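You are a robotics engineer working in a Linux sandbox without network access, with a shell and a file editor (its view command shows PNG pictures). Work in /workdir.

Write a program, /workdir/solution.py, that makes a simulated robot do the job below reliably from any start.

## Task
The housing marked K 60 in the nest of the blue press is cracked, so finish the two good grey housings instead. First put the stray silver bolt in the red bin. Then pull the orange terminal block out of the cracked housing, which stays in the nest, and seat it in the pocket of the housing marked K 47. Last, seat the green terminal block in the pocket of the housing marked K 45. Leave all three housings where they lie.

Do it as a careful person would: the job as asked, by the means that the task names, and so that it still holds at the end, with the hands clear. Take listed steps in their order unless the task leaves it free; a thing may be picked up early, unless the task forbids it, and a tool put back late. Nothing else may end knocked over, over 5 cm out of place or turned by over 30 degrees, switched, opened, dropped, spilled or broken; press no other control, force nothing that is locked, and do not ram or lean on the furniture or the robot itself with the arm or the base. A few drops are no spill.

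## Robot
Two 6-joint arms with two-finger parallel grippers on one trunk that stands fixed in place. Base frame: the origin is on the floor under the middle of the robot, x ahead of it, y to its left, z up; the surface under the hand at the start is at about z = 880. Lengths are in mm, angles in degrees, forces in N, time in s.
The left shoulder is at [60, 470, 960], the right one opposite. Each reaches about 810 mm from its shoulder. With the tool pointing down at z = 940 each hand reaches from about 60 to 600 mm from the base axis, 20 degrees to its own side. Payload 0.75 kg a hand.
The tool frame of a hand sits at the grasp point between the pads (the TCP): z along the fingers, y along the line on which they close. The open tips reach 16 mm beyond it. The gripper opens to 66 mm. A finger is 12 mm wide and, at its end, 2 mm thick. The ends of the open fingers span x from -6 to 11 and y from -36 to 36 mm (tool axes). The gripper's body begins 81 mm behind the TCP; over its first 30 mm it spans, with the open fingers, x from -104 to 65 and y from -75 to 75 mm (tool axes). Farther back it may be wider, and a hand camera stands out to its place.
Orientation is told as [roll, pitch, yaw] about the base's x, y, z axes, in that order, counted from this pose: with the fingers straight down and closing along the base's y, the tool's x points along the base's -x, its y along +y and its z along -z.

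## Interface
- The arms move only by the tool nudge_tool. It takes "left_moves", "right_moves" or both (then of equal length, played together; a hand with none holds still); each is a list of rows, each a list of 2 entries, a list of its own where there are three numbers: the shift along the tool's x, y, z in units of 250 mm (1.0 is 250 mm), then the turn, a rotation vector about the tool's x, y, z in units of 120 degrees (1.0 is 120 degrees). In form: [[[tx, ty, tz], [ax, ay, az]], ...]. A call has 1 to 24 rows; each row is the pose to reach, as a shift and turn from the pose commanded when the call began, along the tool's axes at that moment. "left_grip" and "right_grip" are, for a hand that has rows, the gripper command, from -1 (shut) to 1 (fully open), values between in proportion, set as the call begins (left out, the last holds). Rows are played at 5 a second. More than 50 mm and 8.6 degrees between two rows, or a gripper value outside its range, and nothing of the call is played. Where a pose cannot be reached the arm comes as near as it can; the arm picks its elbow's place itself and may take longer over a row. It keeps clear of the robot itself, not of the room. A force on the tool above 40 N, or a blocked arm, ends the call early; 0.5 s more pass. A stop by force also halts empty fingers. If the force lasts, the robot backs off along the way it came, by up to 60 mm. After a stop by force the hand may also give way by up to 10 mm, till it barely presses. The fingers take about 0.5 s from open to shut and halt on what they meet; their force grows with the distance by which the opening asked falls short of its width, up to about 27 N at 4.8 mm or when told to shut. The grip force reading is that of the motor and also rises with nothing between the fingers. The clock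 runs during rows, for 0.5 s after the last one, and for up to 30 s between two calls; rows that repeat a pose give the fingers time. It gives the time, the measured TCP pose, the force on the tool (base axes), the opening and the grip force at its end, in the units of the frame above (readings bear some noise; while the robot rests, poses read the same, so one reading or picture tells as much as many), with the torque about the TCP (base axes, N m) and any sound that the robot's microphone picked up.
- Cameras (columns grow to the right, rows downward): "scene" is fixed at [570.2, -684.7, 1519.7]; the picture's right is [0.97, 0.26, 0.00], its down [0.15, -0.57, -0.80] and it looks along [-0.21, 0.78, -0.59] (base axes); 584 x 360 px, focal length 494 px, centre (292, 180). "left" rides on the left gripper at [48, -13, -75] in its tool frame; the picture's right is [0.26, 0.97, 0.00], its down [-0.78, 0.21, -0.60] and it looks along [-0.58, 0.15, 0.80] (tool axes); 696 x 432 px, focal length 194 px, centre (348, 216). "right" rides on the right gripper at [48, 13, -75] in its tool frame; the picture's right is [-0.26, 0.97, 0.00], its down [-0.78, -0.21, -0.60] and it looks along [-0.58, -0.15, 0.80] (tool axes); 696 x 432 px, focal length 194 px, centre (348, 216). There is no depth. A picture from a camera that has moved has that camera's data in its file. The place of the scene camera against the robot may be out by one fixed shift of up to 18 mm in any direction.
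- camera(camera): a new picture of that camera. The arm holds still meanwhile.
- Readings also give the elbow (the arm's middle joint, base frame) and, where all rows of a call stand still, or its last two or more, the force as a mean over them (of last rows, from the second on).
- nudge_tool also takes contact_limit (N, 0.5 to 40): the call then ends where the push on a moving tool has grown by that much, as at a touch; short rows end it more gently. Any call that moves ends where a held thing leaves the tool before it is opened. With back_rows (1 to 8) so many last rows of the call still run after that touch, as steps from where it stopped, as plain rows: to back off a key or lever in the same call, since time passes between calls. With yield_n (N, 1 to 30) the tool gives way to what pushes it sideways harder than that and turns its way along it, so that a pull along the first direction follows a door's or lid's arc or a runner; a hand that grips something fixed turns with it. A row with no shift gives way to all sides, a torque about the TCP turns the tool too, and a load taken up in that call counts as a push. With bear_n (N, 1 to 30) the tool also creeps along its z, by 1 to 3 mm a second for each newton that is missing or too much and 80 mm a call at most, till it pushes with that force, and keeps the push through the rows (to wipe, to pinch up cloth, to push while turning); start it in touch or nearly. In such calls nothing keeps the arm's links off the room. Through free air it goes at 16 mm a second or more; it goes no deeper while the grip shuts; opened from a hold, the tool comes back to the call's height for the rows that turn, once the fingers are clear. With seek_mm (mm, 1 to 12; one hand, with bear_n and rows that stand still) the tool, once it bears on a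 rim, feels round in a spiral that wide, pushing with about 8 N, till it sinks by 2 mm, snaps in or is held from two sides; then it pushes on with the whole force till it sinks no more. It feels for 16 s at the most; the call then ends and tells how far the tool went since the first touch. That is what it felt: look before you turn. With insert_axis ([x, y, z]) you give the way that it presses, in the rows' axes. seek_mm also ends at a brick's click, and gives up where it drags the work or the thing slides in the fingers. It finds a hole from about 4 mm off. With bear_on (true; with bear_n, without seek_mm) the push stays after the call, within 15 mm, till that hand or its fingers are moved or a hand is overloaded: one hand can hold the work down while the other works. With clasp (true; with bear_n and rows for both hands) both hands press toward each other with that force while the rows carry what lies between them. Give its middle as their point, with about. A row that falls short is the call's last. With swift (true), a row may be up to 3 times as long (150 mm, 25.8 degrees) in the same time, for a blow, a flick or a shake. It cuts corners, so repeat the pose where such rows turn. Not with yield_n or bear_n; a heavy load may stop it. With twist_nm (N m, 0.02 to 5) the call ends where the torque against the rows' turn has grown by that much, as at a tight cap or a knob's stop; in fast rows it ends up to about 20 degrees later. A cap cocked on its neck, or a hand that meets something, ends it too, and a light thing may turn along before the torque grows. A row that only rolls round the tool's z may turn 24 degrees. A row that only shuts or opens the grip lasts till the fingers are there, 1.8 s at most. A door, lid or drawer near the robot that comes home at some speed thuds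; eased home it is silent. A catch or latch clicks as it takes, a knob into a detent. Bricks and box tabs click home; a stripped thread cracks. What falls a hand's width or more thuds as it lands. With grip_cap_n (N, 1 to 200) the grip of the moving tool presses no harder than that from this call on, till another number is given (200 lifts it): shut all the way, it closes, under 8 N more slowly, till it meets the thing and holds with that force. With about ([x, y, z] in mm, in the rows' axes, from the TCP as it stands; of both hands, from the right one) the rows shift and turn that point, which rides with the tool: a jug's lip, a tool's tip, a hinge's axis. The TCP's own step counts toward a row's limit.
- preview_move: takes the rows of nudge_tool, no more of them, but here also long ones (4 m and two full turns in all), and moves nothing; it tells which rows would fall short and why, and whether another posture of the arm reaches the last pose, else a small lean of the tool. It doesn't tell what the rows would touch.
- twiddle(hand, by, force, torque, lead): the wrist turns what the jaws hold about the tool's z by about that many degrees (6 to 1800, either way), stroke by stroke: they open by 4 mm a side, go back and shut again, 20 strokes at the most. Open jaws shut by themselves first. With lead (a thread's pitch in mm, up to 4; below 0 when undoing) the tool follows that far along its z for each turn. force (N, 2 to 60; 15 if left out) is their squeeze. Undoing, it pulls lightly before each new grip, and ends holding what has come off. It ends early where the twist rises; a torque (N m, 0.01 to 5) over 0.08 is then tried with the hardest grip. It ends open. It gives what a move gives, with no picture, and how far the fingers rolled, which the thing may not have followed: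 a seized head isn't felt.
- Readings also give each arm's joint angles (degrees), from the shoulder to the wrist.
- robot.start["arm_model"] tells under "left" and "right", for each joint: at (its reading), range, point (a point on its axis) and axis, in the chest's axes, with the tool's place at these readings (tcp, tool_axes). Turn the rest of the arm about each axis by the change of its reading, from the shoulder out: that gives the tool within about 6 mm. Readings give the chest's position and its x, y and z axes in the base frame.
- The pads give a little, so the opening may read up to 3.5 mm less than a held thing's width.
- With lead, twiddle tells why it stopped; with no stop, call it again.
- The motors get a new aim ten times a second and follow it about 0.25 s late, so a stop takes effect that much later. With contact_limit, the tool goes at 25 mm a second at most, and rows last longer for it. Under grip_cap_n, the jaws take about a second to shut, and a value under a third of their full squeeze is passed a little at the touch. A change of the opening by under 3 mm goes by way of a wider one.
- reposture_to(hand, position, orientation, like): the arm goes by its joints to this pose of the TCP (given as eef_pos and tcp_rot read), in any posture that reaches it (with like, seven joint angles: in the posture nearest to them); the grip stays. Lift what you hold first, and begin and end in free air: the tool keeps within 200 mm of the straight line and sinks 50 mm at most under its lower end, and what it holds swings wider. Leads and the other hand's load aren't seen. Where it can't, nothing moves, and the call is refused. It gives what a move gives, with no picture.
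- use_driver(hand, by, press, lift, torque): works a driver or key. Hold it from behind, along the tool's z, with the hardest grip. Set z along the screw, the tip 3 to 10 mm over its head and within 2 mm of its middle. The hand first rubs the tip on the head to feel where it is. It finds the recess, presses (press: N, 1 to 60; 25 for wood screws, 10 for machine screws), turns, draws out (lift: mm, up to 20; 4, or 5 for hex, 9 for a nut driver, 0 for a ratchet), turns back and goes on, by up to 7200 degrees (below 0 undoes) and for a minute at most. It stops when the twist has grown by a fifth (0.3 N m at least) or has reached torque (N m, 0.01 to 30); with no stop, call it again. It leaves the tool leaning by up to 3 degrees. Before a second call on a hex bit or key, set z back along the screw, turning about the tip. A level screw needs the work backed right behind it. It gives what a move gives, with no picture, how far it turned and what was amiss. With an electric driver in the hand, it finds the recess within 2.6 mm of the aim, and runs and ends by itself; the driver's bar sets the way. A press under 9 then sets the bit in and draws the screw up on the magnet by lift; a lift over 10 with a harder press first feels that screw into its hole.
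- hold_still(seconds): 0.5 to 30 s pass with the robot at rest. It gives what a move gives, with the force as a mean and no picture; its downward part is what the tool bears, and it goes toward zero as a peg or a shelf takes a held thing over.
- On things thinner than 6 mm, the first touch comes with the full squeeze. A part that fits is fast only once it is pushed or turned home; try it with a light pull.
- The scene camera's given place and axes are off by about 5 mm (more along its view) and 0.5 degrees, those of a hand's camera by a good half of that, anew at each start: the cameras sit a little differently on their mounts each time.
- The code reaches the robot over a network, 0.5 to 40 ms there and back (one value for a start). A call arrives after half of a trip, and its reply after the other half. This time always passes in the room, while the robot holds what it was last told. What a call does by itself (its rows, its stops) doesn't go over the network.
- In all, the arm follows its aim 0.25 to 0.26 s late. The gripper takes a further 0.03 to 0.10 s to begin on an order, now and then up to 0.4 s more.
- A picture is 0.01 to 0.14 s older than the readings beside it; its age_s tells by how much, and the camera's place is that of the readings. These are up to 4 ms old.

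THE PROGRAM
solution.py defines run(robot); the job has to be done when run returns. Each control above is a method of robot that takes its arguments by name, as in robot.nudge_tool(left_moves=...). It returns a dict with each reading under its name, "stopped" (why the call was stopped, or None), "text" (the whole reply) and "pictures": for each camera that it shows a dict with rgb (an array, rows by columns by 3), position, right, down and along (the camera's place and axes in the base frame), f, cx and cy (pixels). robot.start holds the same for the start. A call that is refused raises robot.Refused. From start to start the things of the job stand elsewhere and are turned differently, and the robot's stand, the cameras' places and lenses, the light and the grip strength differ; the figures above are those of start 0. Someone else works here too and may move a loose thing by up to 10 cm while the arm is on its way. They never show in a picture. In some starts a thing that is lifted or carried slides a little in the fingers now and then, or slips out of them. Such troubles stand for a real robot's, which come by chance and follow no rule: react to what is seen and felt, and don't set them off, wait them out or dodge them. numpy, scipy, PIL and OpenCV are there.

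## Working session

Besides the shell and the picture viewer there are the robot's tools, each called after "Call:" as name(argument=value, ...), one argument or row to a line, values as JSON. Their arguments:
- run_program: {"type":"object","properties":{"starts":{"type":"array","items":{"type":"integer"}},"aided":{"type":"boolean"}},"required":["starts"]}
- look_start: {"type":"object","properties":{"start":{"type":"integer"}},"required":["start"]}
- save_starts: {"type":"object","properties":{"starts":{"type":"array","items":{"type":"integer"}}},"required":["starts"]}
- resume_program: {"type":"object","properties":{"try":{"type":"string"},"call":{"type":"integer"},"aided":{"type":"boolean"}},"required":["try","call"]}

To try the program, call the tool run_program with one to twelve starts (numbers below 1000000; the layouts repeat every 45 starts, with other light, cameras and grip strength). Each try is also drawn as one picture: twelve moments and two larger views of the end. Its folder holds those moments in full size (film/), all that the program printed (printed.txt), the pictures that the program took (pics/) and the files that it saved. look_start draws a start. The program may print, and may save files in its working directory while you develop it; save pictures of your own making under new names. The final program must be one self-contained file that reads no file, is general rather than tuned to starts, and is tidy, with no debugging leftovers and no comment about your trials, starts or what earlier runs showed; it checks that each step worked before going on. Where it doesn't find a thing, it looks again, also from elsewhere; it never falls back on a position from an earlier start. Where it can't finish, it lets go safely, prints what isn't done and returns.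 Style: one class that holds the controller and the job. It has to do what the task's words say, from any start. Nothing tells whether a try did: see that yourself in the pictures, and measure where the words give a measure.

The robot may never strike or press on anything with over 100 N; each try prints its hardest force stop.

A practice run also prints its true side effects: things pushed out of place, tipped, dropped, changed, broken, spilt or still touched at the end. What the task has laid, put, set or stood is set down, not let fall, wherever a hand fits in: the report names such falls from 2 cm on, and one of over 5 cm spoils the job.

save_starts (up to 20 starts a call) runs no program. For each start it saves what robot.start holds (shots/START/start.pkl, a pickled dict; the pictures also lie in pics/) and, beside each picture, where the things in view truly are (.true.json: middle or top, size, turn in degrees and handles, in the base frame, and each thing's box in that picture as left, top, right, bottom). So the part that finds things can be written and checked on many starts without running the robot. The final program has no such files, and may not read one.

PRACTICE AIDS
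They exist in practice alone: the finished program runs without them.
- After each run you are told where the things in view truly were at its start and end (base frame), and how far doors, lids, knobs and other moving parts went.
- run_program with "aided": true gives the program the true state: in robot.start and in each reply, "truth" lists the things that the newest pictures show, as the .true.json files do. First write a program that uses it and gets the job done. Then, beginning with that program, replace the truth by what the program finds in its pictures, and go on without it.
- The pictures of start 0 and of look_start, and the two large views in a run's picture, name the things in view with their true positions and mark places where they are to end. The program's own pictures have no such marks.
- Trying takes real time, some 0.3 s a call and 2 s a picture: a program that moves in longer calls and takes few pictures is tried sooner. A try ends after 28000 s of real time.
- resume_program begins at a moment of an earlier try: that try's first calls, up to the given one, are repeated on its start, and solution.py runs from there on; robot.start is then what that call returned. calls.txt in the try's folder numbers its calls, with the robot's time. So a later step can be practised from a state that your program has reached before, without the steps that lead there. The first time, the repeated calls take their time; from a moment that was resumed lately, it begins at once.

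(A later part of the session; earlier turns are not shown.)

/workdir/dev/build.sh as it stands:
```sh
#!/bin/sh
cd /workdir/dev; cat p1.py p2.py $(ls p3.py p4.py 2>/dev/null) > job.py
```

```bash
cd /workdir; sed -n 431,840p dev/p4.py
```

```text
        """Looks at a place from up to three sides, and goes after the block if it shows off to one side."""
        self.things[colour] = level(*place)
        for view in self.look_around(place, 3, spread=115):
            seen = self.see_block(view, colour, afresh=True)
            shown = np.r_[self.things[colour][:2, 3], BENCH + 15]
            self.see_bin(view)
            if leads and np.linalg.norm(shown - place) > 55:
                return self.inspect_block(colour, shown, leads - 1)
            if seen:
                return True
        return False

    def find_loose_block(self, colour):
        """Looks where the block was, then where the scene camera shows it, then all over the bench."""
        last = self.things[colour][:3, 3]
        if self.inspect_block(colour, last):
            return
        self.park()
        shown = block_place(self.look_at_scene(), colour)
        places = ([] if shown is None else [shown]) + self.search_places(last)
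        if not any(self.inspect_block(colour, place) for place in places):
            raise RuntimeError(f"the {colour} block is not to be seen")

    def find_stray_bolt(self):
        """Looks from three sides where the bolt was, then round the housings, then all over the bench."""
        places = [self.things[name][:3, 3] for name in ("bolt", *HOUSINGS) if name in self.things]
        for place in places + self.search_places(places[0]):
            for _ in range(3):
                views, anchors = [], []
                for view in self.look_around(place, 3):
                    name = self.see_near_housing(view, place)
                    self.see_bin(view)
                    press = silhouette(view, [apply(self.things["press"], corners(*box)) for box in PRESS_BOXES], 5)
                    views.append(hiding(view, view.blind | press))
                    anchors.append((name, self.things.get(name)))
                for view, (name, frame) in zip(views, anchors):
                    if name and gap_between(frame, self.things[name])[0] < 12:
                        view.camera = self.things[name] @ inverse(frame) @ view.camera
                lie, shine = find_bolt(views)
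                if shine < 0.5 and len(views) > 1 and (standing := find_standing_bolt(views, place, 130))[1] > 0.5:
                    return bolt_pose(standing[0])
                if lie is None or max(glint(view, lie[None])[0] for view in views) < 0.55:
                    break
                if shine > 0.5 and np.linalg.norm(lie[:2] - place[:2]) < 75:
                    return bolt_pose(lie)
                place = lie[:3]
        raise RuntimeError("the bolt is not to be seen")

    # ----------------------------------------------------------------------------- handling

    def pick(self, name, grasps_for, sequel, see, skip):
        """Plans a grip, steers into it by the camera, and closes the fingers."""
        for _ in range(5):
            grasps = grasps_for(self.things[name])
            grasp = self.ranked_grasps(name, grasps, sequel, skip)[0]
            if name != "bin" and self.make_room(name, self.ranked_grasps(name, grasps, sequel, (*skip, "bin")), grasp):
                continue
            if np.isinf(grasp.cost):
                raise RuntimeError(f"{name}: no hand can get a grip")
            self.work_with(grasp.hand)
            hover = self.above(self.hand, self.things[name] @ grasp.pose, self.HOVER - 15)
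            if np.all(np.less(gap_between(self.tool(), hover), (35, 14))):
                break
            self.travel(hover)
            self.track(name, see, 30 if name == "bin" else 60)
        else:
            raise RuntimeError(f"{name}: no settled plan for a grip")
        self.grip(grasp.opening)
        for height in (50, 25, 10, 0, 0, 0):
            self.move(self.above(self.hand, self.things[name] @ grasp.pose, height), 15 if height else 5)
            self.track(name, see, 12, close=height < 30 or name == "bin")
            if gap_between(self.tool(), self.things[name] @ grasp.pose)[0] < 1.6:
                break
        self.grip(0, rows=4)
        if self.opening() < (0.3 if name == "bin" else 5):
            self.grip(grasp.opening)
            raise RuntimeError(f"{name}: the fingers closed on nothing")
        self.held = SimpleNamespace(name=name, pose=inverse(self.tool()) @ self.things.pop(name), width=self.opening())

    def track(self, name, see, tolerance, close=False):
        """Looks for a thing again on the way to it; from close by it need not show clearly."""
        before, view = self.things[name], self.look()
        seen = see(view)
        if not (seen or close) or gap_between(before, self.things[name])[0] > tolerance:
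            raise RuntimeError(f"{name}: not where it was")
        if not seen:
            self.things[name] = before
        if name != "bin":
            self.see_bin(view)

    def release(self, spare):
        held, self.held = self.held, None
        self.things[held.name] = self.tool() @ held.pose
        self.grip(self.opening() + spare, rows=3)

    def lay_down(self, goal):
        self.move(self.above(self.hand, goal, 25))
        self.move(raised(goal, 8), 8)
        self.press(raised(goal, -1))
        self.release(14)
        self.rise(self.HOVER - 15)

    def free_slides(self, shifts, margin):
        """Those shifts by which the bin can slide without nearing another thing or the bench's edge."""
        frame = self.things["bin"]
        free = self.inland(frame[:3, 3] + shifts) >= min(70, self.inland(frame[:3, 3]))
        for name in self.things.keys() - {"bin"}:
            points = apply(self.things[name], np.vstack([lattice(*box, 20) for box in SOLIDS[name]]))
            points = points[points[:, 2] < BENCH + BIN_HEIGHT]
            if len(points) and not self.is_binned(name):
                gaps = distance_from(points - np.linspace(0, shifts, 8)[:, :, None], frame, [BIN_SHADOW]).min(axis=2)
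                free &= gaps.min(axis=0) >= np.minimum(margin, gaps[0] - 1.5)
        return shifts[free]

    def crowding(self, name, grasp, shifts):
        """How much the bin would be in the way of a grip after each of several shifts."""
        way = np.array([self.above(grasp.hand, self.things[name] @ grasp.pose, height) for height in (0, 25, 55)])
        points = apply(way, hand_points(grasp.hand, grasp.opening)).reshape(-1, 3)
        points = points[points[:, 2] < BENCH + BIN_HEIGHT + 25]
        gaps = distance_from(points - shifts[:, None], self.things["bin"], [BIN_BOX]).min(axis=1)
        return np.where(gaps > 3, (np.maximum(24 - gaps, 0) / 7) ** 2, np.inf)

    def make_room(self, name, grasps, hindered):
        """Slides the bin out of the way of one of some grips, if that is much better than the hindered grip."""
        present = hindered.cost + self.crowding(name, hindered, np.zeros((1, 3)))[0] / 2
        if present < grasps[0].cost + 4 or self.is_binned(name):
            return False
        heading, distance = combinations(range(0, 360, 15), (25, 45, 65, 90, 120))
        shifts = self.free_slides(about("z", heading)[:, :, 0] * distance[:, None], 18)
        costs = np.min([grasp.cost + self.crowding(name, grasp, shifts) for grasp in grasps], axis=0)
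        costs += np.linalg.norm([shifts, self.bin_trail[-1] + shifts], axis=2).sum(axis=0) / 150
        helps = costs.min(initial=np.inf) + 3 < present
        if helps:
            self.slide_bin(shifts[costs.argmin()])
        return helps

    def slide_bin(self, shift):
        def sequel(hand, grasps):
            return self.strain(hand, shifted(self.things["bin"], shift) @ grasps, 40, ["bin"])

        self.pick("bin", bin_grasps, sequel, self.see_bin, ())
        start = self.tool()
        try:
            self.move(shifted(start, shift + 3 * UP), 8)
        finally:
            self.bin_trail.append(self.bin_trail[-1] + (self.tool() - start)[:3, 3] * (1, 1, 0))
            self.release(30)
        self.rise(60)
        self.see_bin(self.look())

    def seating_costs(self, hand, grasps, housing, skip=()):
        """What speaks against seating a block that is gripped so, without changing the grip."""
        tools = self.things[housing] @ SEATED @ grasps
        tips, eyes = apply(grasps, [FINGERTIP])[:, 0], (grasps @ self.mount[hand])[:, :3, 3]
        fitting = (tips[:, 2] > -1) & (eyes[:, 2] > 48) & (grasps[:, 2, 2] < -0.68)
        costs = np.full(len(grasps), np.inf)
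        if fitting.any():
            openings = np.where(np.abs(grasps[fitting, 0, 1]) > 0.7, 43, 33)
            costs[fitting] = self.strain(hand, tools[fitting], openings, (housing, *skip))
        return costs + np.maximum(75 - eyes[:, 2], 0) / 15

    def pick_block(self, colour, housing, in_nest=False):
        def sequel(hand, grasps):
            return np.minimum(self.seating_costs(hand, grasps, housing, [colour]),
                              4 + set_down_costs(inverse(grasps)).min(axis=1))

        if in_nest:
            self.pick(colour, lambda block: block_grasps(block, (0, 4, -4), 8.5), sequel, self.see_nest, (colour, NEST))
        else:
            self.pick(colour, lambda block: block_grasps(block, (0, 10, -10, 22, -22), 9), sequel,
                      lambda view: self.see_block(view, colour), (colour,))

    def set_down(self, near):
        """Puts what the hand holds on a free part of the bench, within easy reach of a shoulder."""
        spots = combinations(range(270, 640, 25), range(-450, 451, 25), [BENCH + 10]).T
        gaps = np.minimum(self.clearance(spots, ["bench"]), self.inland(spots) - 15)
        spot_costs = (np.linalg.norm(spots - self.tool()[:3, 3], axis=1) / 150 + np.maximum(75 - gaps, 0) / 12
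                      + np.maximum(np.linalg.norm(spots - near, axis=1) - 470, 0) / 40)
        tilt_costs = set_down_costs(self.held.pose)
        spot, heading, tilt = np.int32(combinations(np.flatnonzero(gaps > 40), range(0, 360, 15), np.argsort(tilt_costs)[:3]))
        tools = lowered_onto(pointing(spots[spot], heading, SET_DOWN_TILTS[tilt]), self.load(), BENCH)
        joints = arm_joints(self.shoulder[self.hand], tools)
        effort = np.abs(joints - arm_joints(self.shoulder[self.hand], self.tool())).max(axis=1) / 150
        costs = np.where(joint_room(joints) > 5, spot_costs[spot] + tilt_costs[tilt] + effort, np.inf)
        likely = np.argsort(costs)[:600]
        costs = costs[likely] + self.strain(self.hand, tools[likely], self.opening() + 14)
        if np.isinf(costs.min()):
            raise RuntimeError("no free place on the bench")
        goal = tools[likely[costs.argmin()]]
        self.travel(self.above(self.hand, goal, 40))
        self.lay_down(goal)

    def misfit(self, housing, reach=0):
        """The held block's shift and turn from its seat, in the housing's axes."""
        before, view = self.things[housing], self.look()
        seen = [self.see_held_block(view), self.see_housing(view, housing, reach)]
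        if not (all(seen) if reach else any(seen)):
            raise RuntimeError(f"{housing}: block and pocket are not both in sight")
        misfit = twist_between(SEATED, inverse(self.things[housing]) @ self.tool() @ self.held.pose)
        if level_gap(before, self.things[housing]) > 20 or np.linalg.norm(misfit[3:]) > 12:
            raise RuntimeError(f"{housing}: the pocket has moved, or the block has turned in the fingers")
        return misfit

    def over_seat(self, housing, height, aside=(0, 0)):
        return self.things[housing] @ shifted(SEATED, (*aside, height)) @ inverse(self.held.pose)

    def sighting_pose(self, housing):
        """A pose over a housing from which the fingers and the held block hide little of it."""
        hand, shifts = self.hand, combinations(*[(0, 20, -20, 40, -40, 60, -60)] * 2, [0]).T
        tools = shifted(self.above(hand, self.over_seat(housing, 0), 55), shifts)
        view = make_view(self.robot.start["pictures"][hand], self.mount[hand])
        view.blind = silhouette(view, finger_solids(pose(), self.opening()) + [self.load()], 6)
        shown = [len(visible_edges(view, frame, HOUSING_EDGES)[0]) for frame in inverse(tools) @ self.things[housing]]
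        gaps = self.clearance(apply(tools, self.body(hand, self.opening()))).min(axis=1)
        joints = arm_joints(self.shoulder[hand], tools)
        merits = np.minimum(shown, 200) - np.linalg.norm(shifts, axis=1) - 30 * stretch_costs(joints)
        return tools[np.where((joint_room(joints) > 0) & (gaps >= min(20, gaps[0])), merits, -np.inf).argmax()]

    def depth_in(self, housing):
        """How far the highest corner of the held block's underside is below the pocket's rim."""
        return -apply(nudged(SEATED, self.misfit(housing)), BLOCK_CORNERS[::2])[:, 2].max()

    def enter_pocket(self, housing, aside):
        """Lines the block up just over the rim and lowers it; tells whether it went in."""
        for _ in range(4):
            self.move(self.over_seat(housing, POCKET_DEPTH + 4, aside), 6)
            misfit = self.misfit(housing)
            if np.abs(misfit[:2] - aside).max() < 0.8 and np.abs(misfit[3:]).max() < 2.5:
                break
        self.press(self.over_seat(housing, POCKET_DEPTH - 3.5, aside))
        if self.depth_in(housing) < 1.2:
            return False
        self.press(self.over_seat(housing, POCKET_DEPTH - 7, aside))
        return self.depth_in(housing) > 3.5

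    def insert(self, housing):
        self.travel(self.sighting_pose(housing))
        self.misfit(housing, 130)
        self.travel(self.over_seat(housing, 28))
        self.misfit(housing)
        asides = [(0, 0)] * 3 + [(0.8, 0), (-0.8, 0), (0, 0.8), (0, -0.8), *product((1, -1), repeat=2)]
        if not any(self.enter_pocket(housing, aside) for aside in asides):
            raise RuntimeError(f"{housing}: the block does not enter the pocket")
        self.press(self.over_seat(housing, 1))
        for _ in range(3):
            self.sink(3)
            if self.misfit(housing)[2] < 1.2:
                break
        self.release(6)
        self.move(raised(self.tool(), 20), 7)
        self.rise(30)

    def is_seated(self, view, colour, housing):
        if not (self.see_nest(view) if housing == NEST else self.see_housing(view, housing, 120)):
            return False
        seat = self.things[housing]
        fit = fit_edges(view, seat, SEATED_EDGES, (6, 4, 3, 2, 2), (1, 1, 4, 3, 3, 2), COLOURS[colour][3])
        miss = twist_between(seat, fit.pose)
        return fit.share > 0.55 and np.abs(miss[:3]).max() < 2.2 and np.abs(miss[3:]).max() < 5

    def look_into(self, housing, count):
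        return self.look_around(apply(self.things[housing], (0, -60 * (housing == NEST), 0)), count)

    def sits_in(self, colour, housing):
        """Whether a block that was last seen at a housing is seated in it."""
        near = level_gap(self.things[colour], self.things[housing]) < 60
        return near and any(self.is_seated(view, colour, housing) for view in self.look_into(housing, 2))

    # -------------------------------------------------------------------------------- steps

    def is_binned(self, name):
        return distance_from(self.things[name][:3, 3], self.things["bin"], [BIN_SHADOW]) < -6

    def bin_bolt(self):
        if not self.held:
            self.things["bolt"] = self.find_stray_bolt()
            if not self.is_binned("bolt"):
                self.pick("bolt", bolt_grasps, lambda hand, grasps: 0, self.see_bolt, ("bolt",))
                self.rise(self.HOVER)
        if self.held:
            self.lay_bolt_in_bin()
        if self.is_binned("bolt"):
            del self.things["bolt"]
        return "bolt" not in self.things

    def lay_bolt_in_bin(self):
        for _ in range(3):
            before, goal = self.things["bin"], self.place_in_bin()
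            self.travel(self.above(self.hand, goal, self.HOVER + 15))
            if not self.see_bin(self.look()) and (frame := find_bin(self.look_at_scene())) is not None:
                self.things["bin"] = frame
            if gap_between(before, self.things["bin"])[0] < 25:
                break
        goal = self.place_in_bin()
        self.travel(self.above(self.hand, goal, self.HOVER))
        self.lay_down(goal)
        view = self.look()
        lie, shine = refine_bolt([view], bolt_lie(self.things["bolt"]), np.array([10, 10, 3, 15, 10]))
        if shine > 0.4:
            self.things["bolt"] = bolt_pose(lie)
        if not self.see_bin(view) and shine <= 0.4:
            raise RuntimeError("neither the bolt nor the bin is in sight")

    def place_in_bin(self):
        x, y, heading, tilt = combinations((0, 20, -20, 40, -40), (0, 20, -20, 40, -40), range(0, 360, 30), range(-30, 46, 15))
        tools = lowered_onto(self.things["bin"] @ pointing(np.c_[x, y, 0 * x], heading, tilt), self.load(), BENCH + BIN_FLOOR + 2)
        bolts = tools @ self.held.pose
        turning = np.abs(tools - self.tool())[:, :3, :3].max(axis=(1, 2))
        costs = (self.strain(self.hand, tools, self.opening() + 14) + (x * x + y * y) / 1000
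                 + (bolts[:, 2, 3] - BENCH) / 6 + turning)
        if np.isinf(costs.min()):
            raise RuntimeError("the bin is out of reach")
        return tools[costs.argmin()]

    def pull_orange(self):
        if self.held or gap_between(self.things["orange"], self.things[NEST] @ SEATED)[0] > 5:
            return True
        for view in self.look_into(NEST, 3):
            if self.see_nest(view):
                self.see_bin(view)
                break
        self.pick_block("orange", "K 47", in_nest=True)
        start, nest = self.tool(), self.things[NEST]
        self.move(raised(start, 18), 4)
        view = self.look()
        self.see_held_block(view)
        stayed, lifted = (fit_edges(view, frame, NEST_EDGES, (4, 3, 2, 2), [1.5] * 6).count
                          for frame in (nest, self.tool() @ inverse(start) @ nest))
        if lifted > stayed + 15:
            self.lay_down(start)
            raise RuntimeError("the cracked housing came up with the block")
        self.rise(16)
        return True

    def seat(self, colour, housing):
        """Takes the block one stage nearer to its seat, and tells whether it is seated."""
        if not self.held and self.sits_in(colour, housing):
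            return True
        if not self.held and colour == "orange" and self.sits_in(colour, NEST):
            self.pull_orange()
        if not self.held:
            self.find_loose_block(colour)
            self.pick_block(colour, housing)
            self.rise(30)
            self.see_held_block(self.look())
        if self.seating_costs(self.hand, inverse(self.held.pose)[None], housing)[0] > 9:
            self.set_down(min(self.shoulder.values(), key=lambda at: np.linalg.norm(at - self.things[housing][:3, 3])))
            return False
        self.insert(housing)
        return self.is_seated(self.look(), colour, housing)

    def return_bin(self):
        """Slides the bin back to its place, or else to the earliest stop on its trail that it can get to."""
        errors = combinations(range(-24, 25, 6), range(-24, 25, 6), [0]).T
        for stop, place in enumerate(self.bin_trail):
            back = place - self.bin_trail[-1]
            if np.linalg.norm(back) < 20:
                break
            shifts = self.free_slides(back + errors, 8)
            misses = np.linalg.norm(shifts - back, axis=1)
            if misses.min(initial=np.inf) < np.linalg.norm(back) - 15:
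                self.slide_bin(shifts[misses.argmin()])
                del self.bin_trail[max(stop, 1):-1]
                break
        return np.linalg.norm(self.bin_trail[-1]) < 40

    def attempt(self, step, tries):
        """Takes a step up again and again till it has worked, or its tries or its time are spent."""
        deadline = self.state["time_s"] + self.PATIENCE
        while tries and self.state["time_s"] < deadline:
            tries -= 1
            try:
                if step():
                    return True
            except (RuntimeError, self.robot.Refused) as setback:
                print("Setback:", setback)
                with suppress(RuntimeError):
                    if self.hand and self.tool()[2, 3] < BENCH + 110:
                        self.rise(35)
        return False

    def clear_hands(self):
        if self.held:
            self.set_down(self.shoulder[self.hand])
        self.park()
        return True

    def run(self):
        steps = [("finding the things on the bench", self.survey, 2),
                 ("putting the bolt in the red bin", self.bin_bolt, 14),
                 ("pulling the orange block out of K 60", self.pull_orange, 8),
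                 ("seating the orange block in K 47", lambda: self.seat("orange", "K 47"), 20),
                 ("seating the green block in K 45", lambda: self.seat("green", "K 45"), 20)]
        while steps and self.attempt(*steps[0][1:]):
            steps.pop(0)
            if len(steps) == 1:
                self.attempt(self.return_bin, 3)
        if self.held:
            self.attempt(self.clear_hands, 3)
        for step in (("sliding the bin back", self.return_bin, 3), ("clearing the hands", self.clear_hands, 3)):
            if not self.attempt(*step[1:]):
                steps.append(step)
        print("Not done: " + "; ".join(step[0] for step in steps) if steps else "The job is done.")


def run(robot):
    Job(robot).run()
```

```bash
cd /workdir; cat dev/p2.py
```

```text
# ------------------------------------------------------------------------------------ vision

# Hue from, hue to, least saturation, and the direction of the colour in RGB.
COLOURS = {"red": (-14, 7, 0.38, (1, -0.5, -0.5)), "orange": (8, 23, 0.42, (1, -0.2, -0.8)),
           "green": (100, 150, 0.26, (-0.5, 1, -0.5)), "blue": (205, 232, 0.26, (-1, 0, 1))}


def make_view(picture, camera):
    """A picture, balanced so that the bench is an even grey, with its camera's pose."""
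    rgb = picture["rgb"].astype(np.float32)
    pixels = rgb[::4, ::4].reshape(-1, 3)
    peak = pixels.max(axis=1)
    grey = pixels[(np.ptp(pixels, axis=1) < 0.2 * peak) & (peak > 100) & (peak < 252)]
    if len(grey) > 100:
        rgb *= 185 / np.median(grey, axis=0)
    hsv = cv2.cvtColor(cv2.GaussianBlur(rgb, (0, 0), 0.6), cv2.COLOR_RGB2HSV)
    return SimpleNamespace(rgb=rgb, hsv=hsv, camera=camera, f=picture["f"],
                           centre=np.array([picture["cx"], picture["cy"]]) - 0.5,
                           blind=np.zeros(rgb.shape[:2], bool))


def camera_pose(picture):
    axes = np.stack([picture["right"], picture["down"], picture["along"]], axis=1)
    return pose(picture["position"], Rotation.from_matrix(axes).as_matrix())


def project(view, points):
    local = apply(inverse(view.camera), points)
    return view.f * local[..., :2] / np.maximum(local[..., 2:], 3.0) + view.centre


def on_plane(view, pixel, z):
    """Where a pixel's ray meets the level plane z; far away for a ray that does not sink."""
    ray = view.camera[:3, :3] @ np.r_[(pixel - view.centre) / view.f, 1]
    return view.camera[:3, 3] + ray * (z - view.camera[2, 3]) / min(ray[2], -1e-3)


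def in_sight(view, pixels, margin=3):
    height, width = view.blind.shape
    u, v = np.round(pixels[..., 0]).astype(int), np.round(pixels[..., 1]).astype(int)
    inside = (u >= margin) & (u < width - margin) & (v >= margin) & (v < height - margin)
    return inside & ~view.blind[np.clip(v, 0, height - 1), np.clip(u, 0, width - 1)]


def sample(image, pixels, interpolation=cv2.INTER_LINEAR):
    pixels = np.clip(pixels, -10, 4000).astype(np.float32)
    return cv2.remap(image, pixels[..., 0], pixels[..., 1], interpolation,
                     borderMode=cv2.BORDER_REPLICATE)


def grown(mask, by):
    return cv2.dilate(np.uint8(mask), np.ones((2 * by + 1,) * 2, np.uint8)) > 0


def silhouette(view, solids, grow=0):
    """The pixels covered by convex solids, each given by its corners."""
    mask = np.zeros(view.blind.shape, np.uint8)
    for points in solids:
        depth = apply(inverse(view.camera), points)[:, 2] - 3.0
        ahead = depth > 0
        if ahead.any():
            cuts = [a + (b - a) * da / (da - db) for a, da in zip(points[ahead], depth[ahead])
                    for b, db in zip(points[~ahead], depth[~ahead])]
            pixels = project(view, np.vstack([points[ahead]] + cuts))
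            cv2.fillConvexPoly(mask, cv2.convexHull(np.round(pixels * 4).astype(np.int32)), 1, shift=2)
    return grown(mask, grow)


def hiding(view, mask):
    return SimpleNamespace(**{**vars(view), "blind": mask})


def finger_solids(tool, opening):
    sections = [[corners((x0, opening / 2 + y0, z), (x1, opening / 2 + y1, z))[::2] * (1, side, 1)
                 for z, x0, x1, y0, y1 in FINGER] for side in (1, -1)]
    return [apply(tool, np.vstack(pair)) for finger in sections for pair in zip(finger, finger[1:])]


def colour_mask(view, colour):
    low, high, saturation, _ = COLOURS[colour]
    return (((view.hsv[..., 0] - low) % 360 < high - low) & (view.hsv[..., 1] > saturation)
            & (view.hsv[..., 1] * view.hsv[..., 2] > 13))


def coloured(view):
    """The pixels of all larger things that are not grey."""
    mask = cv2.morphologyEx(np.uint8(view.hsv[..., 1] > 0.24), cv2.MORPH_OPEN, np.ones((9, 9), np.uint8))
    return grown(mask, 2)


def colour_blobs(view, colour, z):
    """Patches of a colour, largest first, with their place and width if they lie at height z."""
    mask = (colour_mask(view, colour) & ~view.blind).astype(np.uint8)
    mask = cv2.morphologyEx(mask, cv2.MORPH_CLOSE, np.ones((3, 3), np.uint8))
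    mask = cv2.morphologyEx(mask, cv2.MORPH_OPEN, np.ones((3, 3), np.uint8))
    _, labels, stats, middles = cv2.connectedComponentsWithStats(mask)
    blobs = []
    for i in 1 + np.argsort(-stats[1:, cv2.CC_STAT_AREA])[:12]:
        area = stats[i, cv2.CC_STAT_AREA]
        place = on_plane(view, middles[i], z)
        local = apply(inverse(view.camera), place)
        if area >= 16 and local[2] > 0:
            width = np.sqrt(area * unit(local)[2]) * local[2] / view.f
            blobs.append(SimpleNamespace(mask=labels == i, pixel=middles[i], place=place, width=width))
    return blobs


def visible_edges(view, frame, edges):
    """The edge samples that face the camera, their pixels and their normals in the picture."""
    toward_eye = apply(inverse(frame), view.camera[:3, 3]) - edges[:, :3]
    facing, other_facing = (np.sum(unit(toward_eye) * edges[:, k:k + 3], axis=1) for k in (6, 9))
    front, crease = facing > 0, np.minimum(facing, other_facing) > 0.2
    edges = np.c_[edges[:, :12], np.where(crease, CREASE, edges[:, 12])]
    shown = np.where(np.isin(edges[:, 12], (DARK, CONTACT)), facing > 0.2, crease | (front != (other_facing > 0)))
    at_rim = edges[:, :2] - toward_eye[:, :2] * edges[:, 2:3] / np.maximum(toward_eye[:, 2:], 1)
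    shown &= (edges[:, 12] != GOLD) | np.all(np.abs(at_rim) < (17.5, 12.5), axis=1)
    pixels = project(view, apply(frame, edges[:, :3]))
    shown &= in_sight(view, pixels)
    edges, pixels = edges[shown], pixels[shown]
    forward = edges[:, 3:6] * np.where(front[shown], 0.1, -0.1)[:, None]
    along = unit(project(view, apply(frame, edges[:, :3] + forward)) - pixels)
    return edges, pixels, along[:, ::-1] * (-1, 1)


def edge_strength(left, right, kind, tint, fine=False):
    """How well the RGB on both sides of edge samples agrees with what their kinds lead to expect."""
    slope, tint, grey = right - left, np.float32(tint), np.full(3, 1 / 3, np.float32)
    contrast = np.sqrt(np.square(slope) @ grey)
    fading = 130 * (left @ tint / (left @ grey + 40) - right @ tint / (right @ grey + 40))
    return np.select([kind == DARK, kind == GOLD, kind == CONTACT, kind == OUTLINE],
                     [slope @ grey, slope @ np.float32((-1, 0, 0.5)), slope @ (np.float32((0.6, 0.7, -0.7)) - tint),
                      np.minimum(contrast, fading) if fine else fading], contrast)


def slide_onto_edges(view, frames, edges, reach, tint=(0, 0, 0)):
    """Slides rough poses by up to reach mm across the line of sight; gives the one that fits best."""
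    best, best_score = frames[0], 0.0
    for frame in frames:
        shown, pixels, normals = visible_edges(view, frame, edges)
        if len(shown) < 8:
            continue
        per_pixel = max(apply(inverse(view.camera), frame[:3, 3])[2], 30) / view.f
        ticks = np.linspace(-1, 1, 21) * reach / per_pixel
        slides = np.array(list(product(ticks, ticks)))
        places, across = pixels[:, None] + slides, normals[:, None] * max(1.2, 0.7 * (ticks[1] - ticks[0]))
        strength = edge_strength(sample(view.rgb, places - across), sample(view.rgb, places + across),
                                 shown[:, 12:], tint)
        scores = np.sum(strength / (np.abs(strength) + 15), axis=0)
        if scores.max() > best_score:
            best_score = scores.max()
            best = shifted(frame, view.camera[:3, :2] @ slides[scores.argmax()] * per_pixel)
    return best


def find_edges(view, frame, edges, reach, tint):
    """Looks for each visible edge sample within reach pixels of where the pose puts it."""
    edges, pixels, normals = visible_edges(view, frame, edges)
    if len(edges) < 8:
        return None
    step = 0.25 if reach < 5 else 0.75
    offsets = np.arange(-reach - 1, reach + 1.01, step)
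    line, along = pixels[:, None] + normals[:, None] * offsets[:, None], normals[:, None, ::-1] * (1, -1)
    profile = sum(sample(view.rgb, line + k * along, cv2.INTER_CUBIC) for k in (-1, 0, 1)) / 3
    span = round(0.75 / step)
    left, right, offsets = profile[:, :-2 * span], profile[:, 2 * span:], offsets[span:-span]
    strength = edge_strength(left, right, edges[:, 12:], tint, fine=reach < 2.5)
    rows = np.arange(len(edges))
    best = 1 + np.argmax((strength * np.exp(-0.5 * (offsets / reach) ** 2))[:, 1:-1], axis=1)
    before, peak, after = (strength[rows, best + k] for k in (-1, 0, 1))
    offset = offsets[best] + step * np.clip((before - after) / (2 * (before + after) - 4 * peak - 1e-6), -1, 1)
    offset += 0.19 * np.clip((right - left)[rows, best].mean(axis=1) / 25, -1, 1)  # light bleeds into dark
    found = (peak > 4) & (peak >= before) & (peak >= after)
    return SimpleNamespace(points=edges[:, :3], pixels=pixels + normals * offset[:, None], normals=normals,
                           weights=found * np.clip(peak / 25, 0, 1), kinds=edges[:, 12])


def fit_edges(view, frame, edges, reaches, slack, tint=(0, 0, 0), expected=None):
    """Fits a pose to a picture. slack: how far each of its six freedoms may stray from expected."""
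    expected = frame if expected is None else expected
    stiffness = np.diag(1 / np.square(np.array(slack, float)))
    to_camera = inverse(view.camera)
    for reach in reaches:
        seen = find_edges(view, frame, edges, reach, tint)
        if seen is None:
            return SimpleNamespace(pose=frame, share=0.0, count=0, marks=0.0)
        noise = 0.2 * reach
        for _ in range(4):
            world = apply(frame, seen.points)
            local = apply(to_camera, world)
            depth = np.maximum(local[:, 2:], 3.0)
            misses = np.sum((project(view, world) - seen.pixels) * seen.normals, axis=1)
            inward = -np.sum(seen.normals * local[:, :2] / depth, axis=1)
            by_shift = view.f / depth * np.c_[seen.normals, inward] @ to_camera[:3, :3]
            jacobian = np.c_[by_shift, np.radians(np.cross(world - frame[:3, 3], by_shift))]
            weights = seen.weights / (noise ** 2 + misses ** 2)
            normal = jacobian.T @ (weights[:, None] * jacobian) + stiffness
            pull = jacobian.T @ (weights * misses) + stiffness @ twist_between(expected, frame)
            frame = nudged(frame, -np.linalg.solve(normal, pull))
    marks, telling = np.isin(seen.kinds, (DARK, CONTACT)), seen.kinds != CREASE
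    good = (seen.weights > 0) & (np.abs(misses) < 0.7) & telling
    return SimpleNamespace(pose=frame, share=good.sum() / max(1, telling.sum()), count=int(good.sum()),
                           marks=np.sum((good * seen.weights)[marks]) - 0.3 * marks.sum())


def overlap(view, mask, solids):
    drawn = silhouette(view, solids) & ~view.blind
    return np.count_nonzero(drawn & mask) / max(1, np.count_nonzero(drawn | mask))


def match_boxes(view, mask, boxes, guesses):
    """The level pose at which boxes best cover a mask, and how well they do."""
    def misfit(frame):
        return -overlap(view, mask, [apply(frame, corners(*box)) for box in boxes])

    def moved(frame, by):
        return nudged(frame, np.r_[by[:2], 0, 0, 0, by[2]])

    results = []
    for guess in sorted(guesses, key=misfit)[:3]:
        best = minimize(lambda by: misfit(moved(guess, by)), np.zeros(3), method="Nelder-Mead",
                        options={"initial_simplex": np.vstack([np.zeros(3), np.diag([20, 20, 10])]),
                                 "xatol": 1.0, "fatol": 0.002, "maxfev": 120})
        results.append((moved(guess, best.x), -best.fun))
    return max(results, key=lambda result: result[1])


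def on_bench(place):
    return 170 < place[0] < 780 and abs(place[1]) < 600


def find_press(view):
    """The pose of the housing in the nest, from the blue press and the orange block it holds."""
    blue = colour_mask(view, "blue") & ~view.blind
    results = []
    for blob in colour_blobs(view, "orange", BENCH + NEST_RIM_HEIGHT + 9):
        if on_bench(blob.place) and 10 < blob.width < 55:
            near = silhouette(view, [blob.place + corners((-190, -190, -60), (190, 190, 200))])
            guesses = [level(*blob.place[:2], BENCH + NEST_RIM_HEIGHT, yaw) for yaw in range(0, 360, 3)]
            scores = [overlap(view, blue & near, [apply(guess, corners(*box)) for box in PRESS_BLUE])
                      for guess in guesses]
            results.append((guesses[np.argmax(scores)], max(scores)))
    frame, score = max(results, key=lambda result: result[1], default=(None, 0))
    return frame if score > 0.3 else None


def find_bin(view):
    blobs = [b for b in colour_blobs(view, "red", BENCH + 40) if on_bench(b.place) and b.width > 90]
    if not blobs:
        return None
    guesses = [level(*blobs[0].place[:2], BENCH, yaw) for yaw in range(0, 90, 15)]
    frame, score = match_boxes(view, blobs[0].mask, [BIN_BOX], guesses)
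    return fit_bin(view, frame, (20, 20, 0.1, 0.1, 0.1, 10)).pose if score > 0.7 else None


def fit_bin(view, frame, slack):
    first = float(np.clip(25 * view.f / np.linalg.norm(frame[:3, 3] - view.camera[:3, 3]), 14, 40))
    fit = fit_edges(view, frame, BIN_EDGES, (first, 0.7 * first, 8, 5, 3, 3), slack, COLOURS["red"][3])
    fit.cover = overlap(view, colour_mask(view, "red") & ~view.blind, [apply(fit.pose, corners(*BIN_BOX))])
    fit.sure = fit.count >= 15 and fit.cover > max(0.6, 1.25 - fit.share)
    return fit


def top_view(view, frame, low, high, scale):
    """The grey picture of a rectangle in a frame's xy plane (rows along y), and where it is seen."""
    x, y = np.meshgrid(np.arange(low[0], high[0], scale), np.arange(low[1], high[1], scale))
    pixels = project(view, apply(frame, np.dstack([x, y, 0 * x])))
    return sample(view.rgb, pixels).min(axis=2), in_sight(view, pixels)


def draw_strokes(canvas, strokes, origin, scale, width, shade):
    for stroke in strokes:
        points = np.round((np.array(stroke) - origin) / scale).astype(np.int32)
        cv2.polylines(canvas, [points], False, shade, max(1, round(width / scale)))


def slopes(grey, valid):
    """The picture's gradients, with strong ones capped so that shapes count, not contrast."""
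    grey = cv2.GaussianBlur(grey, (0, 0), 0.6)
    slope = np.dstack([cv2.Sobel(grey, cv2.CV_32F, 1, 0), cv2.Sobel(grey, cv2.CV_32F, 0, 1)]) / 8
    weight = cv2.erode(valid, np.ones((3, 3), np.uint8)) / (np.linalg.norm(slope, axis=2) + 20)
    return slope * weight[..., None]


@lru_cache
def housing_templates(scale, radius):
    """The slopes in a sketch of a housing's top, centred on the pocket, at each of 48 headings."""
    fine = 0.5
    sketch, mask = np.zeros((2, round(2 * radius / fine), round(2 * radius / fine)), np.float32)
    sketch[:] = 160
    cv2.fillPoly(mask, [np.int32((np.array(HOUSING_OUTLINE) * 0.97 + radius) / fine)], 1)
    draw_strokes(sketch, [[(0, 14), (0, 28)], [(0, 46), (0, 51)]], -radius, fine, 9, 88)
    cv2.fillPoly(sketch, [np.int32((np.array(POCKET) + radius) / fine)], 64)
    draw_strokes(sketch, [[(-6, 0), (6, 0)]], -radius, fine, 17, 83)
    draw_strokes(sketch, [[hole, hole] for hole in HOUSING_HOLES], -radius, fine, 6.8, 70)
    draw_strokes(sketch, LETTER_K + DIGITS["4"], -radius, fine, 1.6, 48)
    draw_strokes(sketch, DIGITS["5"] + DIGITS["7"], -radius, fine, 1.6, 96)
    draw_strokes(sketch, [[(35, -11), (63, -11)]], -radius, fine, 4, 136)
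    sketch = cv2.GaussianBlur(sketch, (0, 0), 1.3 / fine)
    size = round(2 * radius / scale)
    templates = []
    for yaw in np.arange(0, 360, 7.5):
        turn = spin((0, 0, yaw))[:2, :2] * fine / scale
        warp = np.c_[turn, radius / scale - turn @ np.full(2, radius / fine)]
        turned, inside = (cv2.warpAffine(layer, warp, (size, size)) for layer in (sketch, mask))
        templates.append((yaw, slopes(turned, inside), inside))
    return templates


def housing_guesses(view, low, high, count):
    """The likeliest poses of housings whose pockets lie in a rectangle of the bench."""
    scale, radius, z = 2.0, 96.0, BENCH + RIM_HEIGHT
    grey, seen = top_view(hiding(view, view.blind | coloured(view)), level(0, 0, z),
                          np.subtract(low, radius), np.add(high, radius), scale / 2)
    grey, seen = (cv2.resize(np.float32(layer), None, fx=0.5, fy=0.5, interpolation=cv2.INTER_AREA)
                  for layer in (grey, seen))
    seen = np.float32(seen > 0.99)
    slope = slopes(grey, seen)
    energy = np.sum(slope ** 2, axis=2)

    def total(image, kernel):
        return cv2.matchTemplate(image, kernel, cv2.TM_CCORR)

    templates = housing_templates(scale, radius)
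    scores = []
    for _, sketch, inside in templates:
        weight = np.sum(sketch ** 2, axis=2)
        spread = (total(energy, inside) + 6) * np.maximum(total(seen, weight), 0.7 * weight.sum())
        scores.append(total(slope, sketch) / np.sqrt(spread))
    best, heading = np.max(scores, axis=0), np.argmax(scores, axis=0)
    guesses = []
    while len(guesses) < count and best.max() > 0.28:
        row, column = np.unravel_index(best.argmax(), best.shape)
        guesses.append(level(low[0] + column * scale, low[1] + row * scale, z, templates[heading[row, column]][0]))
        cv2.circle(best, (int(column), int(row)), round(12 / scale), 0, -1)
    return guesses


def fit_housing(view, frame, edges=HOUSING_EDGES, tint=(0, 0, 0)):
    """The best fit from a rough pose, which is tried nearer and farther along the line of sight."""
    sight = unit(frame[:3, 3] - view.camera[:3, 3])
    fits = []
    for farther in (0, 9, -9):
        guesses = [nudged(frame, np.r_[farther * sight, 0, 0, yaw]) for yaw in (0, 4, -4)]
        guess = slide_onto_edges(view, guesses, edges, 11, tint)
        fits.append(fit_edges(view, guess, edges, (4, 3, 3, 2, 2), (10, 10, 10, 3, 3, 5), tint))
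    return max(fits, key=lambda fit: fit.marks + fit.count / 3)


def find_housings(view):
    """The poses of the loose housings that a view shows."""
    found = []
    for guess in housing_guesses(view, (220, -520), (700, 480), 8):
        fit = fit_housing(view, guess)
        frame = level(*on_plane(view, project(view, fit.pose[:3, 3]), BENCH + RIM_HEIGHT), yaw_of(fit.pose))
        if fit.marks > 45 and all(gap_between(frame, other)[0] > 40 for other in found):
            found.append(frame)
    return found


def read_label(view, frame):
    """'K 45' or 'K 47' by the last digit on a housing, or None where it cannot be told."""
    low, high, scale = np.array([57.3, -7.0]), (67.5, 7.5), 0.25
    grey, seen = top_view(view, frame @ level(0, 0, LABEL_HEIGHT), low - 0.75, np.add(high, 0.75), scale)
    scores = {}
    for digit in "57":
        sketch = np.ones(np.subtract(grey.shape, 6), np.float32)
        draw_strokes(sketch, DIGITS[digit], low, scale, 1.7, 0)
        scores[digit] = cv2.matchTemplate(grey, cv2.GaussianBlur(sketch, (0, 0), 2.5), cv2.TM_CCOEFF_NORMED).max()
    digit = max(scores, key=scores.get)
    clear = seen.mean() > 0.9 and scores[digit] > max(0.55, min(scores.values()) + 0.15)
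    return "K 4" + digit if clear else None


def resting_axes():
    """The block's axes as it lies on each of its six sides; the first is upright."""
    return [spin(turn) for turn in ((0, 0, 0), (90, 0, 0), (-90, 0, 0), (0, 90, 0), (0, -90, 0), (180, 0, 0))]


def upper_side(block):
    return max(resting_axes(), key=lambda axes: (block[:3, :3] @ axes.T)[2, 2])


def fit_block(view, colour, frame, slack, reaches=(6, 4, 3, 2, 2), expected=None):
    """Fits a block's pose and rates it by its edges, its markings and the colour it covers."""
    fit = fit_edges(view, frame, BLOCK_EDGES, reaches, slack, COLOURS[colour][3], expected)
    solid = apply(fit.pose, BLOCK_CORNERS)
    near = silhouette(view, [solid], 8) & ~view.blind
    fit.cover = overlap(view, filled(colour_mask(view, colour) & near) & near, [solid])
    fit.score = fit.share + fit.cover + fit.marks / 60
    fit.sure = fit.share > 0.55 and fit.cover > 0.75
    return fit


def filled(mask):
    """The convex hull of a mask."""
    result = np.zeros(mask.shape, np.uint8)
    if mask.any():
        cv2.fillConvexPoly(result, cv2.convexHull(cv2.findNonZero(mask.astype(np.uint8))), 1)
    return result > 0


def cropped(view, mask, margin):
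    """The part of a view around a mask, and that part of the mask."""
    x, y, width, height = cv2.boundingRect(mask.astype(np.uint8))
    left, top = max(0, x - margin), max(0, y - margin)
    part = np.s_[top:y + height + margin, left:x + width + margin]
    return SimpleNamespace(rgb=view.rgb[part].copy(), hsv=view.hsv[part], blind=view.blind[part], f=view.f,
                           camera=view.camera, centre=view.centre - (left, top)), mask[part]


def match_block(view, colour, mask, guesses, slack, count):
    """The best fit to a patch of colour among the count rough poses that best match its outline."""
    view, mask = cropped(view, mask, 45)
    ways = spin(np.outer(np.arange(0, 360, 15), UP))[:, :2, 0]
    reach = (np.argwhere(mask)[:, ::-1] @ ways.T).max(axis=0) + 0.3
    for _ in range(3):
        local = apply(inverse(view.camera), guesses[:, :3, 3])
        drawn = (project(view, apply(guesses, BLOCK_CORNERS)) @ ways.T).max(axis=1)
        slide = np.c_[(reach - drawn) @ ways * 2 / len(ways), np.zeros(len(guesses))] * local[:, 2:] / view.f
        farther = np.clip(drawn.mean(axis=1, keepdims=True) / reach.mean() - 1, -0.06, 0.06)
        guesses = shifted(guesses, (slide + farther * local) @ view.camera[:3, :3].T)
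    likeliest = guesses[np.argsort(np.abs(reach - drawn).mean(axis=1))[:count]]
    fits = sorted((fit_block(view, colour, guess, slack) for guess in likeliest), key=lambda fit: -fit.score)
    return max(fits[:1] + [fit_block(view, colour, fit.pose, slack) for fit in fits[:3]], key=lambda fit: fit.score)


def find_block(view, colour, blob):
    """The best fit of a block to a patch of its colour: flat on any of its sides, or else aslant."""
    flat = spin(np.outer(np.arange(0, 360, 15), UP))[:, None] @ resting_axes()
    fit = match_block(view, colour, blob.mask, pose(blob.place, flat.reshape(-1, 3, 3)), (10, 10, 10, 3, 3, 20), 40)
    if not (fit.sure and fit.share > 0.7 and fit.marks > 8):
        aslant = pose(blob.place, Rotation.random(5000, random_state=0).as_matrix())
        fit = max(fit, match_block(view, colour, blob.mask, aslant, [15] * 6, 100), key=lambda fit: fit.score)
    return fit


def block_place(view, colour):
    """Roughly where a block of a colour lies on the bench, or None."""
    blobs = [blob for blob in colour_blobs(view, colour, BENCH + 14) if on_bench(blob.place) and 12 < blob.width < 55]
    return blobs[0].place if blobs else None


def bolt_axes(lies):
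    """The directions of bolts, each given as x, y, z of its thread's middle, heading and rise."""
    heading, rise = np.radians(lies[..., 3]), np.radians(lies[..., 4])
    return np.stack([np.cos(heading) * np.cos(rise), np.sin(heading) * np.cos(rise), np.sin(rise)], axis=-1)


def bolt_pose(lie):
    return pose(lie[:3], spin((0, 0, lie[3])) @ spin((0, -lie[4], 0)))


def bolt_lie(frame):
    return np.r_[frame[:3, 3], yaw_of(frame), 90 - angle_between(frame[:3, 0], UP)]


def glint(view, lies):
    """How much each lie looks like a thread: a bright, speckled ridge of the right length."""
    axes = bolt_axes(lies)
    across = unit(np.cross(axes, lies[:, :3] - view.camera[:3, 3]))
    steps = np.array(list(product(np.arange(-39, 40, 2), (-4.7, -1, 1, 4.7))), float)
    pixels = project(view, lies[:, None, :3] + steps @ np.stack([axes, across], axis=1))
    shade = np.log(sample(view.rgb, pixels).min(axis=2) + 30).reshape(len(lies), 10, 4, 4)
    seen = in_sight(view, pixels).reshape(shade.shape)[..., 1:3].all(axis=(2, 3))
    middle, flanks = shade[..., 1:3].mean(axis=(2, 3)), shade[..., ::3].mean(axis=2)
    ridge = np.tanh((middle - 0.7 * flanks.max(axis=2) - 0.3 * flanks.min(axis=2)) / 0.4) * seen
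    speckle = np.tanh(np.abs(np.diff(shade[..., 1:3], axis=2)).mean(axis=(2, 3)) / 0.03)
    thread = (ridge * speckle)[:, 2:8]
    beyond = np.maximum(ridge[:, [0, 1, 8, 9]], 0).mean(axis=1)
    return (thread.mean(axis=1) + np.sort(thread, axis=1)[:, 1]) / 2 - 0.6 * beyond


def refine_bolt(views, lie, spread):
    """The lie near a rough one that glints most in all views, and its mean glint."""
    def rating(lies):
        resting = BENCH + 8 + 28 * np.abs(bolt_axes(lies)[:, 2])
        return (np.mean([glint(view, lies) for view in views], axis=0)
                - 0.04 * np.tanh(np.abs(lies[:, 2] - resting) / 10)
                - 0.002 * np.sum(((lies - lie) / spread) ** 2, axis=1))

    chance, best, scatter = np.random.default_rng(0), lie, np.diag(np.square(spread))
    for _ in range(9):
        lies = chance.multivariate_normal(best, scatter, 250)
        elite = lies[np.argsort(-rating(lies))[:20]]
        best, scatter = elite.mean(axis=0), 1.5 * np.cov(elite.T)
    return best, np.mean([glint(view, best[None])[0] for view in views])


def find_standing_bolt(views, place, reach):
    """The lie near a place that looks most like the bright end of a bolt on its head, and its glint."""
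    radius = np.hypot(*np.mgrid[-8:9, -8:9])
    arc = np.triu(np.float32(np.abs(radius - 7) < 1))
    arc *= arc[::-1]
    low, gleams = place[:2] - reach, []
    for view in views:
        grey, seen = top_view(view, level(0, 0, BENCH + BOLT_LENGTH), low, low + 2 * reach + 0.5, 1.0)
        shade = np.log(grey + 30)
        around = np.sort([cv2.filter2D(shade, -1, np.rot90(arc, k) / arc.sum()) for k in range(4)], axis=0)[2]
        gleams.append((cv2.erode(shade, np.uint8(radius < 3.1)) - around) * cv2.erode(np.uint8(seen), np.uint8(radius < 5)))
    gleam = np.min(gleams, axis=0)
    row, column = np.unravel_index(gleam.argmax(), gleam.shape)
    return np.r_[low + (column, row), BENCH + BOLT_LENGTH - 25, 0, 90], np.tanh(gleam.max() / 0.22)


def find_bolt(views):
    """The lie that looks most like the bolt in several views of one place, and its glint."""
    guesses = []
    for view in views:
        shade = np.log(cv2.GaussianBlur(view.rgb.min(axis=2), (0, 0), 1.2) + 30)
        bright = cv2.morphologyEx(shade, cv2.MORPH_TOPHAT, np.ones((13, 13), np.uint8)) * ~view.blind
        peaks = np.argwhere((bright > 0.1) & (bright == cv2.dilate(bright, np.ones((5, 5), np.uint8))))
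        lies = np.array([np.r_[place, heading, rise] for pixel in peaks[:, ::-1]
                         for rise, height in ((0, 8), (25, 20))
                         for place in [on_plane(view, pixel, BENCH + height)]
                         if on_bench(place) and np.linalg.norm(place - view.camera[:3, 3]) < 330
                         for heading in range(0, 360 if rise else 180, 12)])[:30000]
        scores = glint(view, lies) if len(lies) else []
        for _ in range(min(3, len(lies))):
            guesses.append(refine_bolt([view], lies[scores.argmax()], (8, 8, 0.1, 6, 0.1))[0])
            scores[np.linalg.norm(lies[:, :2] - guesses[-1][:2], axis=1) < 25] = -1
    results = [refine_bolt(views, guess, (6, 6, 8, 10, 20)) for guess in guesses]
    return max(results, key=lambda result: result[1], default=(None, 0.0))
```

```bash
cd /workdir; cat solution.py; cat dev/tracer.py; cat dev/resume.txt; cat dev/sm; cat dev/tr; sh dev/build.sh; echo built
```

```text
import sys; sys.path.insert(0,'/workdir/dev')
from tracer import run
"""Dev-only tracing of Job methods."""
import job,numpy as np,time,pickle,functools,traceback
from job import *
np.set_printoptions(suppress=True,linewidth=250,precision=1)
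def fmt(x):
    if isinstance(x,np.ndarray):
        if x.shape==(4,4): return '<%.0f %.0f %.1f y%.0f t%.0f>'%(*x[:3,3],yaw_of(x),angle_between(x[:3,2],UP))
        return str(x) if x.size<9 else 'arr'
    if isinstance(x,(float,np.floating)): return '%.2f'%x
    if isinstance(x,SimpleNamespace): return '' if hasattr(x,'rgb') or hasattr(x,'poses') else '{'+' '.join(k+'='+fmt(v) for k,v in vars(x).items() if k not in('doubt','mask'))+'}'
    if isinstance(x,(tuple,list)): return '('+','.join(map(fmt,x[:6]))+')'
    return '' if callable(x) else str(x)
def pack(o):
    for p in o.get('pictures',{}).values():
        if p['rgb'].ndim==3: p['rgb']=cv2.imencode('.png',p['rgb'])[1]
class Log:
    def __init__(s,r): s.r=r; s.start=r.start; s.Refused=r.Refused; s.log=[('start',{},r.start)]
    def __getattr__(s,n):
        def f(**kw):
            if len(s.log)>1: pack(s.log[-1][2])
            o=getattr(s.r,n)(**kw); s.log.append((n,kw,o))
            if n=='camera': o['snap']=pickle.dumps({k:v for k,v in vars(s.job).items() if k not in('robot','state')})
            extra=[l for l in o['text'].split('\n') if not l.startswith(('left_','right_','chest','time_s','taken','left joints','right joints','stops so far'))]
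            if extra: say('!!',n,[e[:230] for e in extra])
            for x in (o.get('truth') or []) if n=='camera' else []:
                if 'centre' in x and 'yaw' in x and x['name']!='cap screw':
                    key=np.r_[x['centre'],x['yaw'],x['tilt']]; old=SEEN.setdefault(x['name'],[])
                    J=s.job; inhand=J.held and np.linalg.norm((J.tool()@J.held.pose)[:3,3]-key[:3])<30
                    if not inhand and all(np.abs(key-k).max()>2.5 for k in old):
                        if len(old) or x['name'] in ('bolt',): say('TRUE',x['name'],key.astype(int))
                        old.append(key)
            return o
        return f
SEEN={}
depth=0; R=None; out=None
def say(*a): print('%3d'%(len(R.log)-1) if R else '',' '*depth,*a,file=out,flush=True)
def wrap(owner,name,mode):
    f=getattr(owner,name)
    @functools.wraps(f)
    def g(*a,**k):
        global depth
        args=' '.join(filter(None,map(fmt,a[1:] if owner is Job else a)))
        if mode=='in': say('>',name,args,'t=%.0f'%a[0].state['time_s']); depth+=1
        try: o=f(*a,**k)
        except RuntimeError as e:
            if not hasattr(e,'told'): e.told=1; say('XX',name,e)
            raise
        finally:
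            if mode=='in': depth-=1
        if mode=='out': say(name,args if owner is Job else '','->',fmt(o))
        if mode=='first': say(name,a[4],fmt(o[0]))
        if mode=='mv': J=a[0]; say(name,args,'err',twist_between(a[1],J.tool())[:3],'q',arm_joints(J.shoulder[J.hand],J.reading(J.hand)).round().astype(int),)
        if mode=='see' and (o or name!='see_bin'): J=a[0]; n={'see_nest':NEST,'see_bolt':'bolt','see_bin':'bin'}.get(name) or (a[2] if len(a)>2 else None); say(name,o,fmt(J.things[n]) if n else twist_between(np.eye(4),J.held.pose),LAST)
        return o
    setattr(owner,name,g)
LAST=''
_fe=job.fit_edges
def fe(*a,**k):
    global LAST
    o=_fe(*a,**k); LAST='[%.2f %d %d]'%(o.share,o.count,o.marks); return o
job.fit_edges=fe
for n in 'survey bin_bolt pull_orange seat return_bin pick slide_bin set_down insert lay_down find_stray_bolt find_loose_block park release'.split(): wrap(Job,n,'in')
for n in 'sink misfit depth_in is_seated name_housing'.split(): wrap(Job,n,'out')
wrap(Job,'ranked_grasps','first')
for n in 'move travel'.split(): wrap(Job,n,'mv')
for n in 'see_nest see_bolt see_bin see_block see_housing see_held_block'.split(): wrap(Job,n,'see')
for n in 'find_bolt find_block'.split(): wrap(job,n,'out')
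def run(robot):
    global R,out
    out=open('trace.txt','w'); R=Log(robot); t0=time.process_time()
    if robot.start.get('time_s',1)>0:
        import replay
        run,i,*done=open('/workdir/dev/resume.txt').read().split(); J=R.job=replay.at(run,int(i)); R.start=J.robot.start; R.log=[('start',{},R.start),('state',{},J.state)]; J.robot=R; np.set_printoptions(precision=1)
        if not hasattr(J,'aim_known'): J.aim_known=dict.fromkeys(HANDS,False)
        for n in done: setattr(Job,n,lambda s:True) if n!='orange' else setattr(Job,'seat',(lambda f:lambda s,c,h:c=='orange' or f(s,c,h))(Job.seat))
    else: J=R.job=Job(R)
    try: J.run()
    except Exception: traceback.print_exc(file=out); raise
    finally:
        say('cpu %.0f'%(time.process_time()-t0),getattr(J,'note','')); 
        for n,kw,o in R.log[1:]:
            pack(o)
        pickle.dump(R.log,open('log.pkl','wb'))
014_start8 173 survey bin_bolt pull_orange orange
#!/bin/sh
# sm RUN : outline of a run
grep "TRUE\|XX\|!!\|> s[el][ti]\|> p[ui]\|> ins\|cpu\|Error" /workdir/runs/$1/trace.txt | sed 's/  */ /g' | cut -c1-90
#!/bin/sh
# tr RUN FROMCALL TOCALL
awk -v a=$2 -v b=$3 '$1>=a && $1<=b' /workdir/runs/$1/trace.txt | grep -v "see_bin\|see_housing True\|,bin)\|${4:-zzzz}" | sed 's/  */ /g' | cut -c1-170
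built
```

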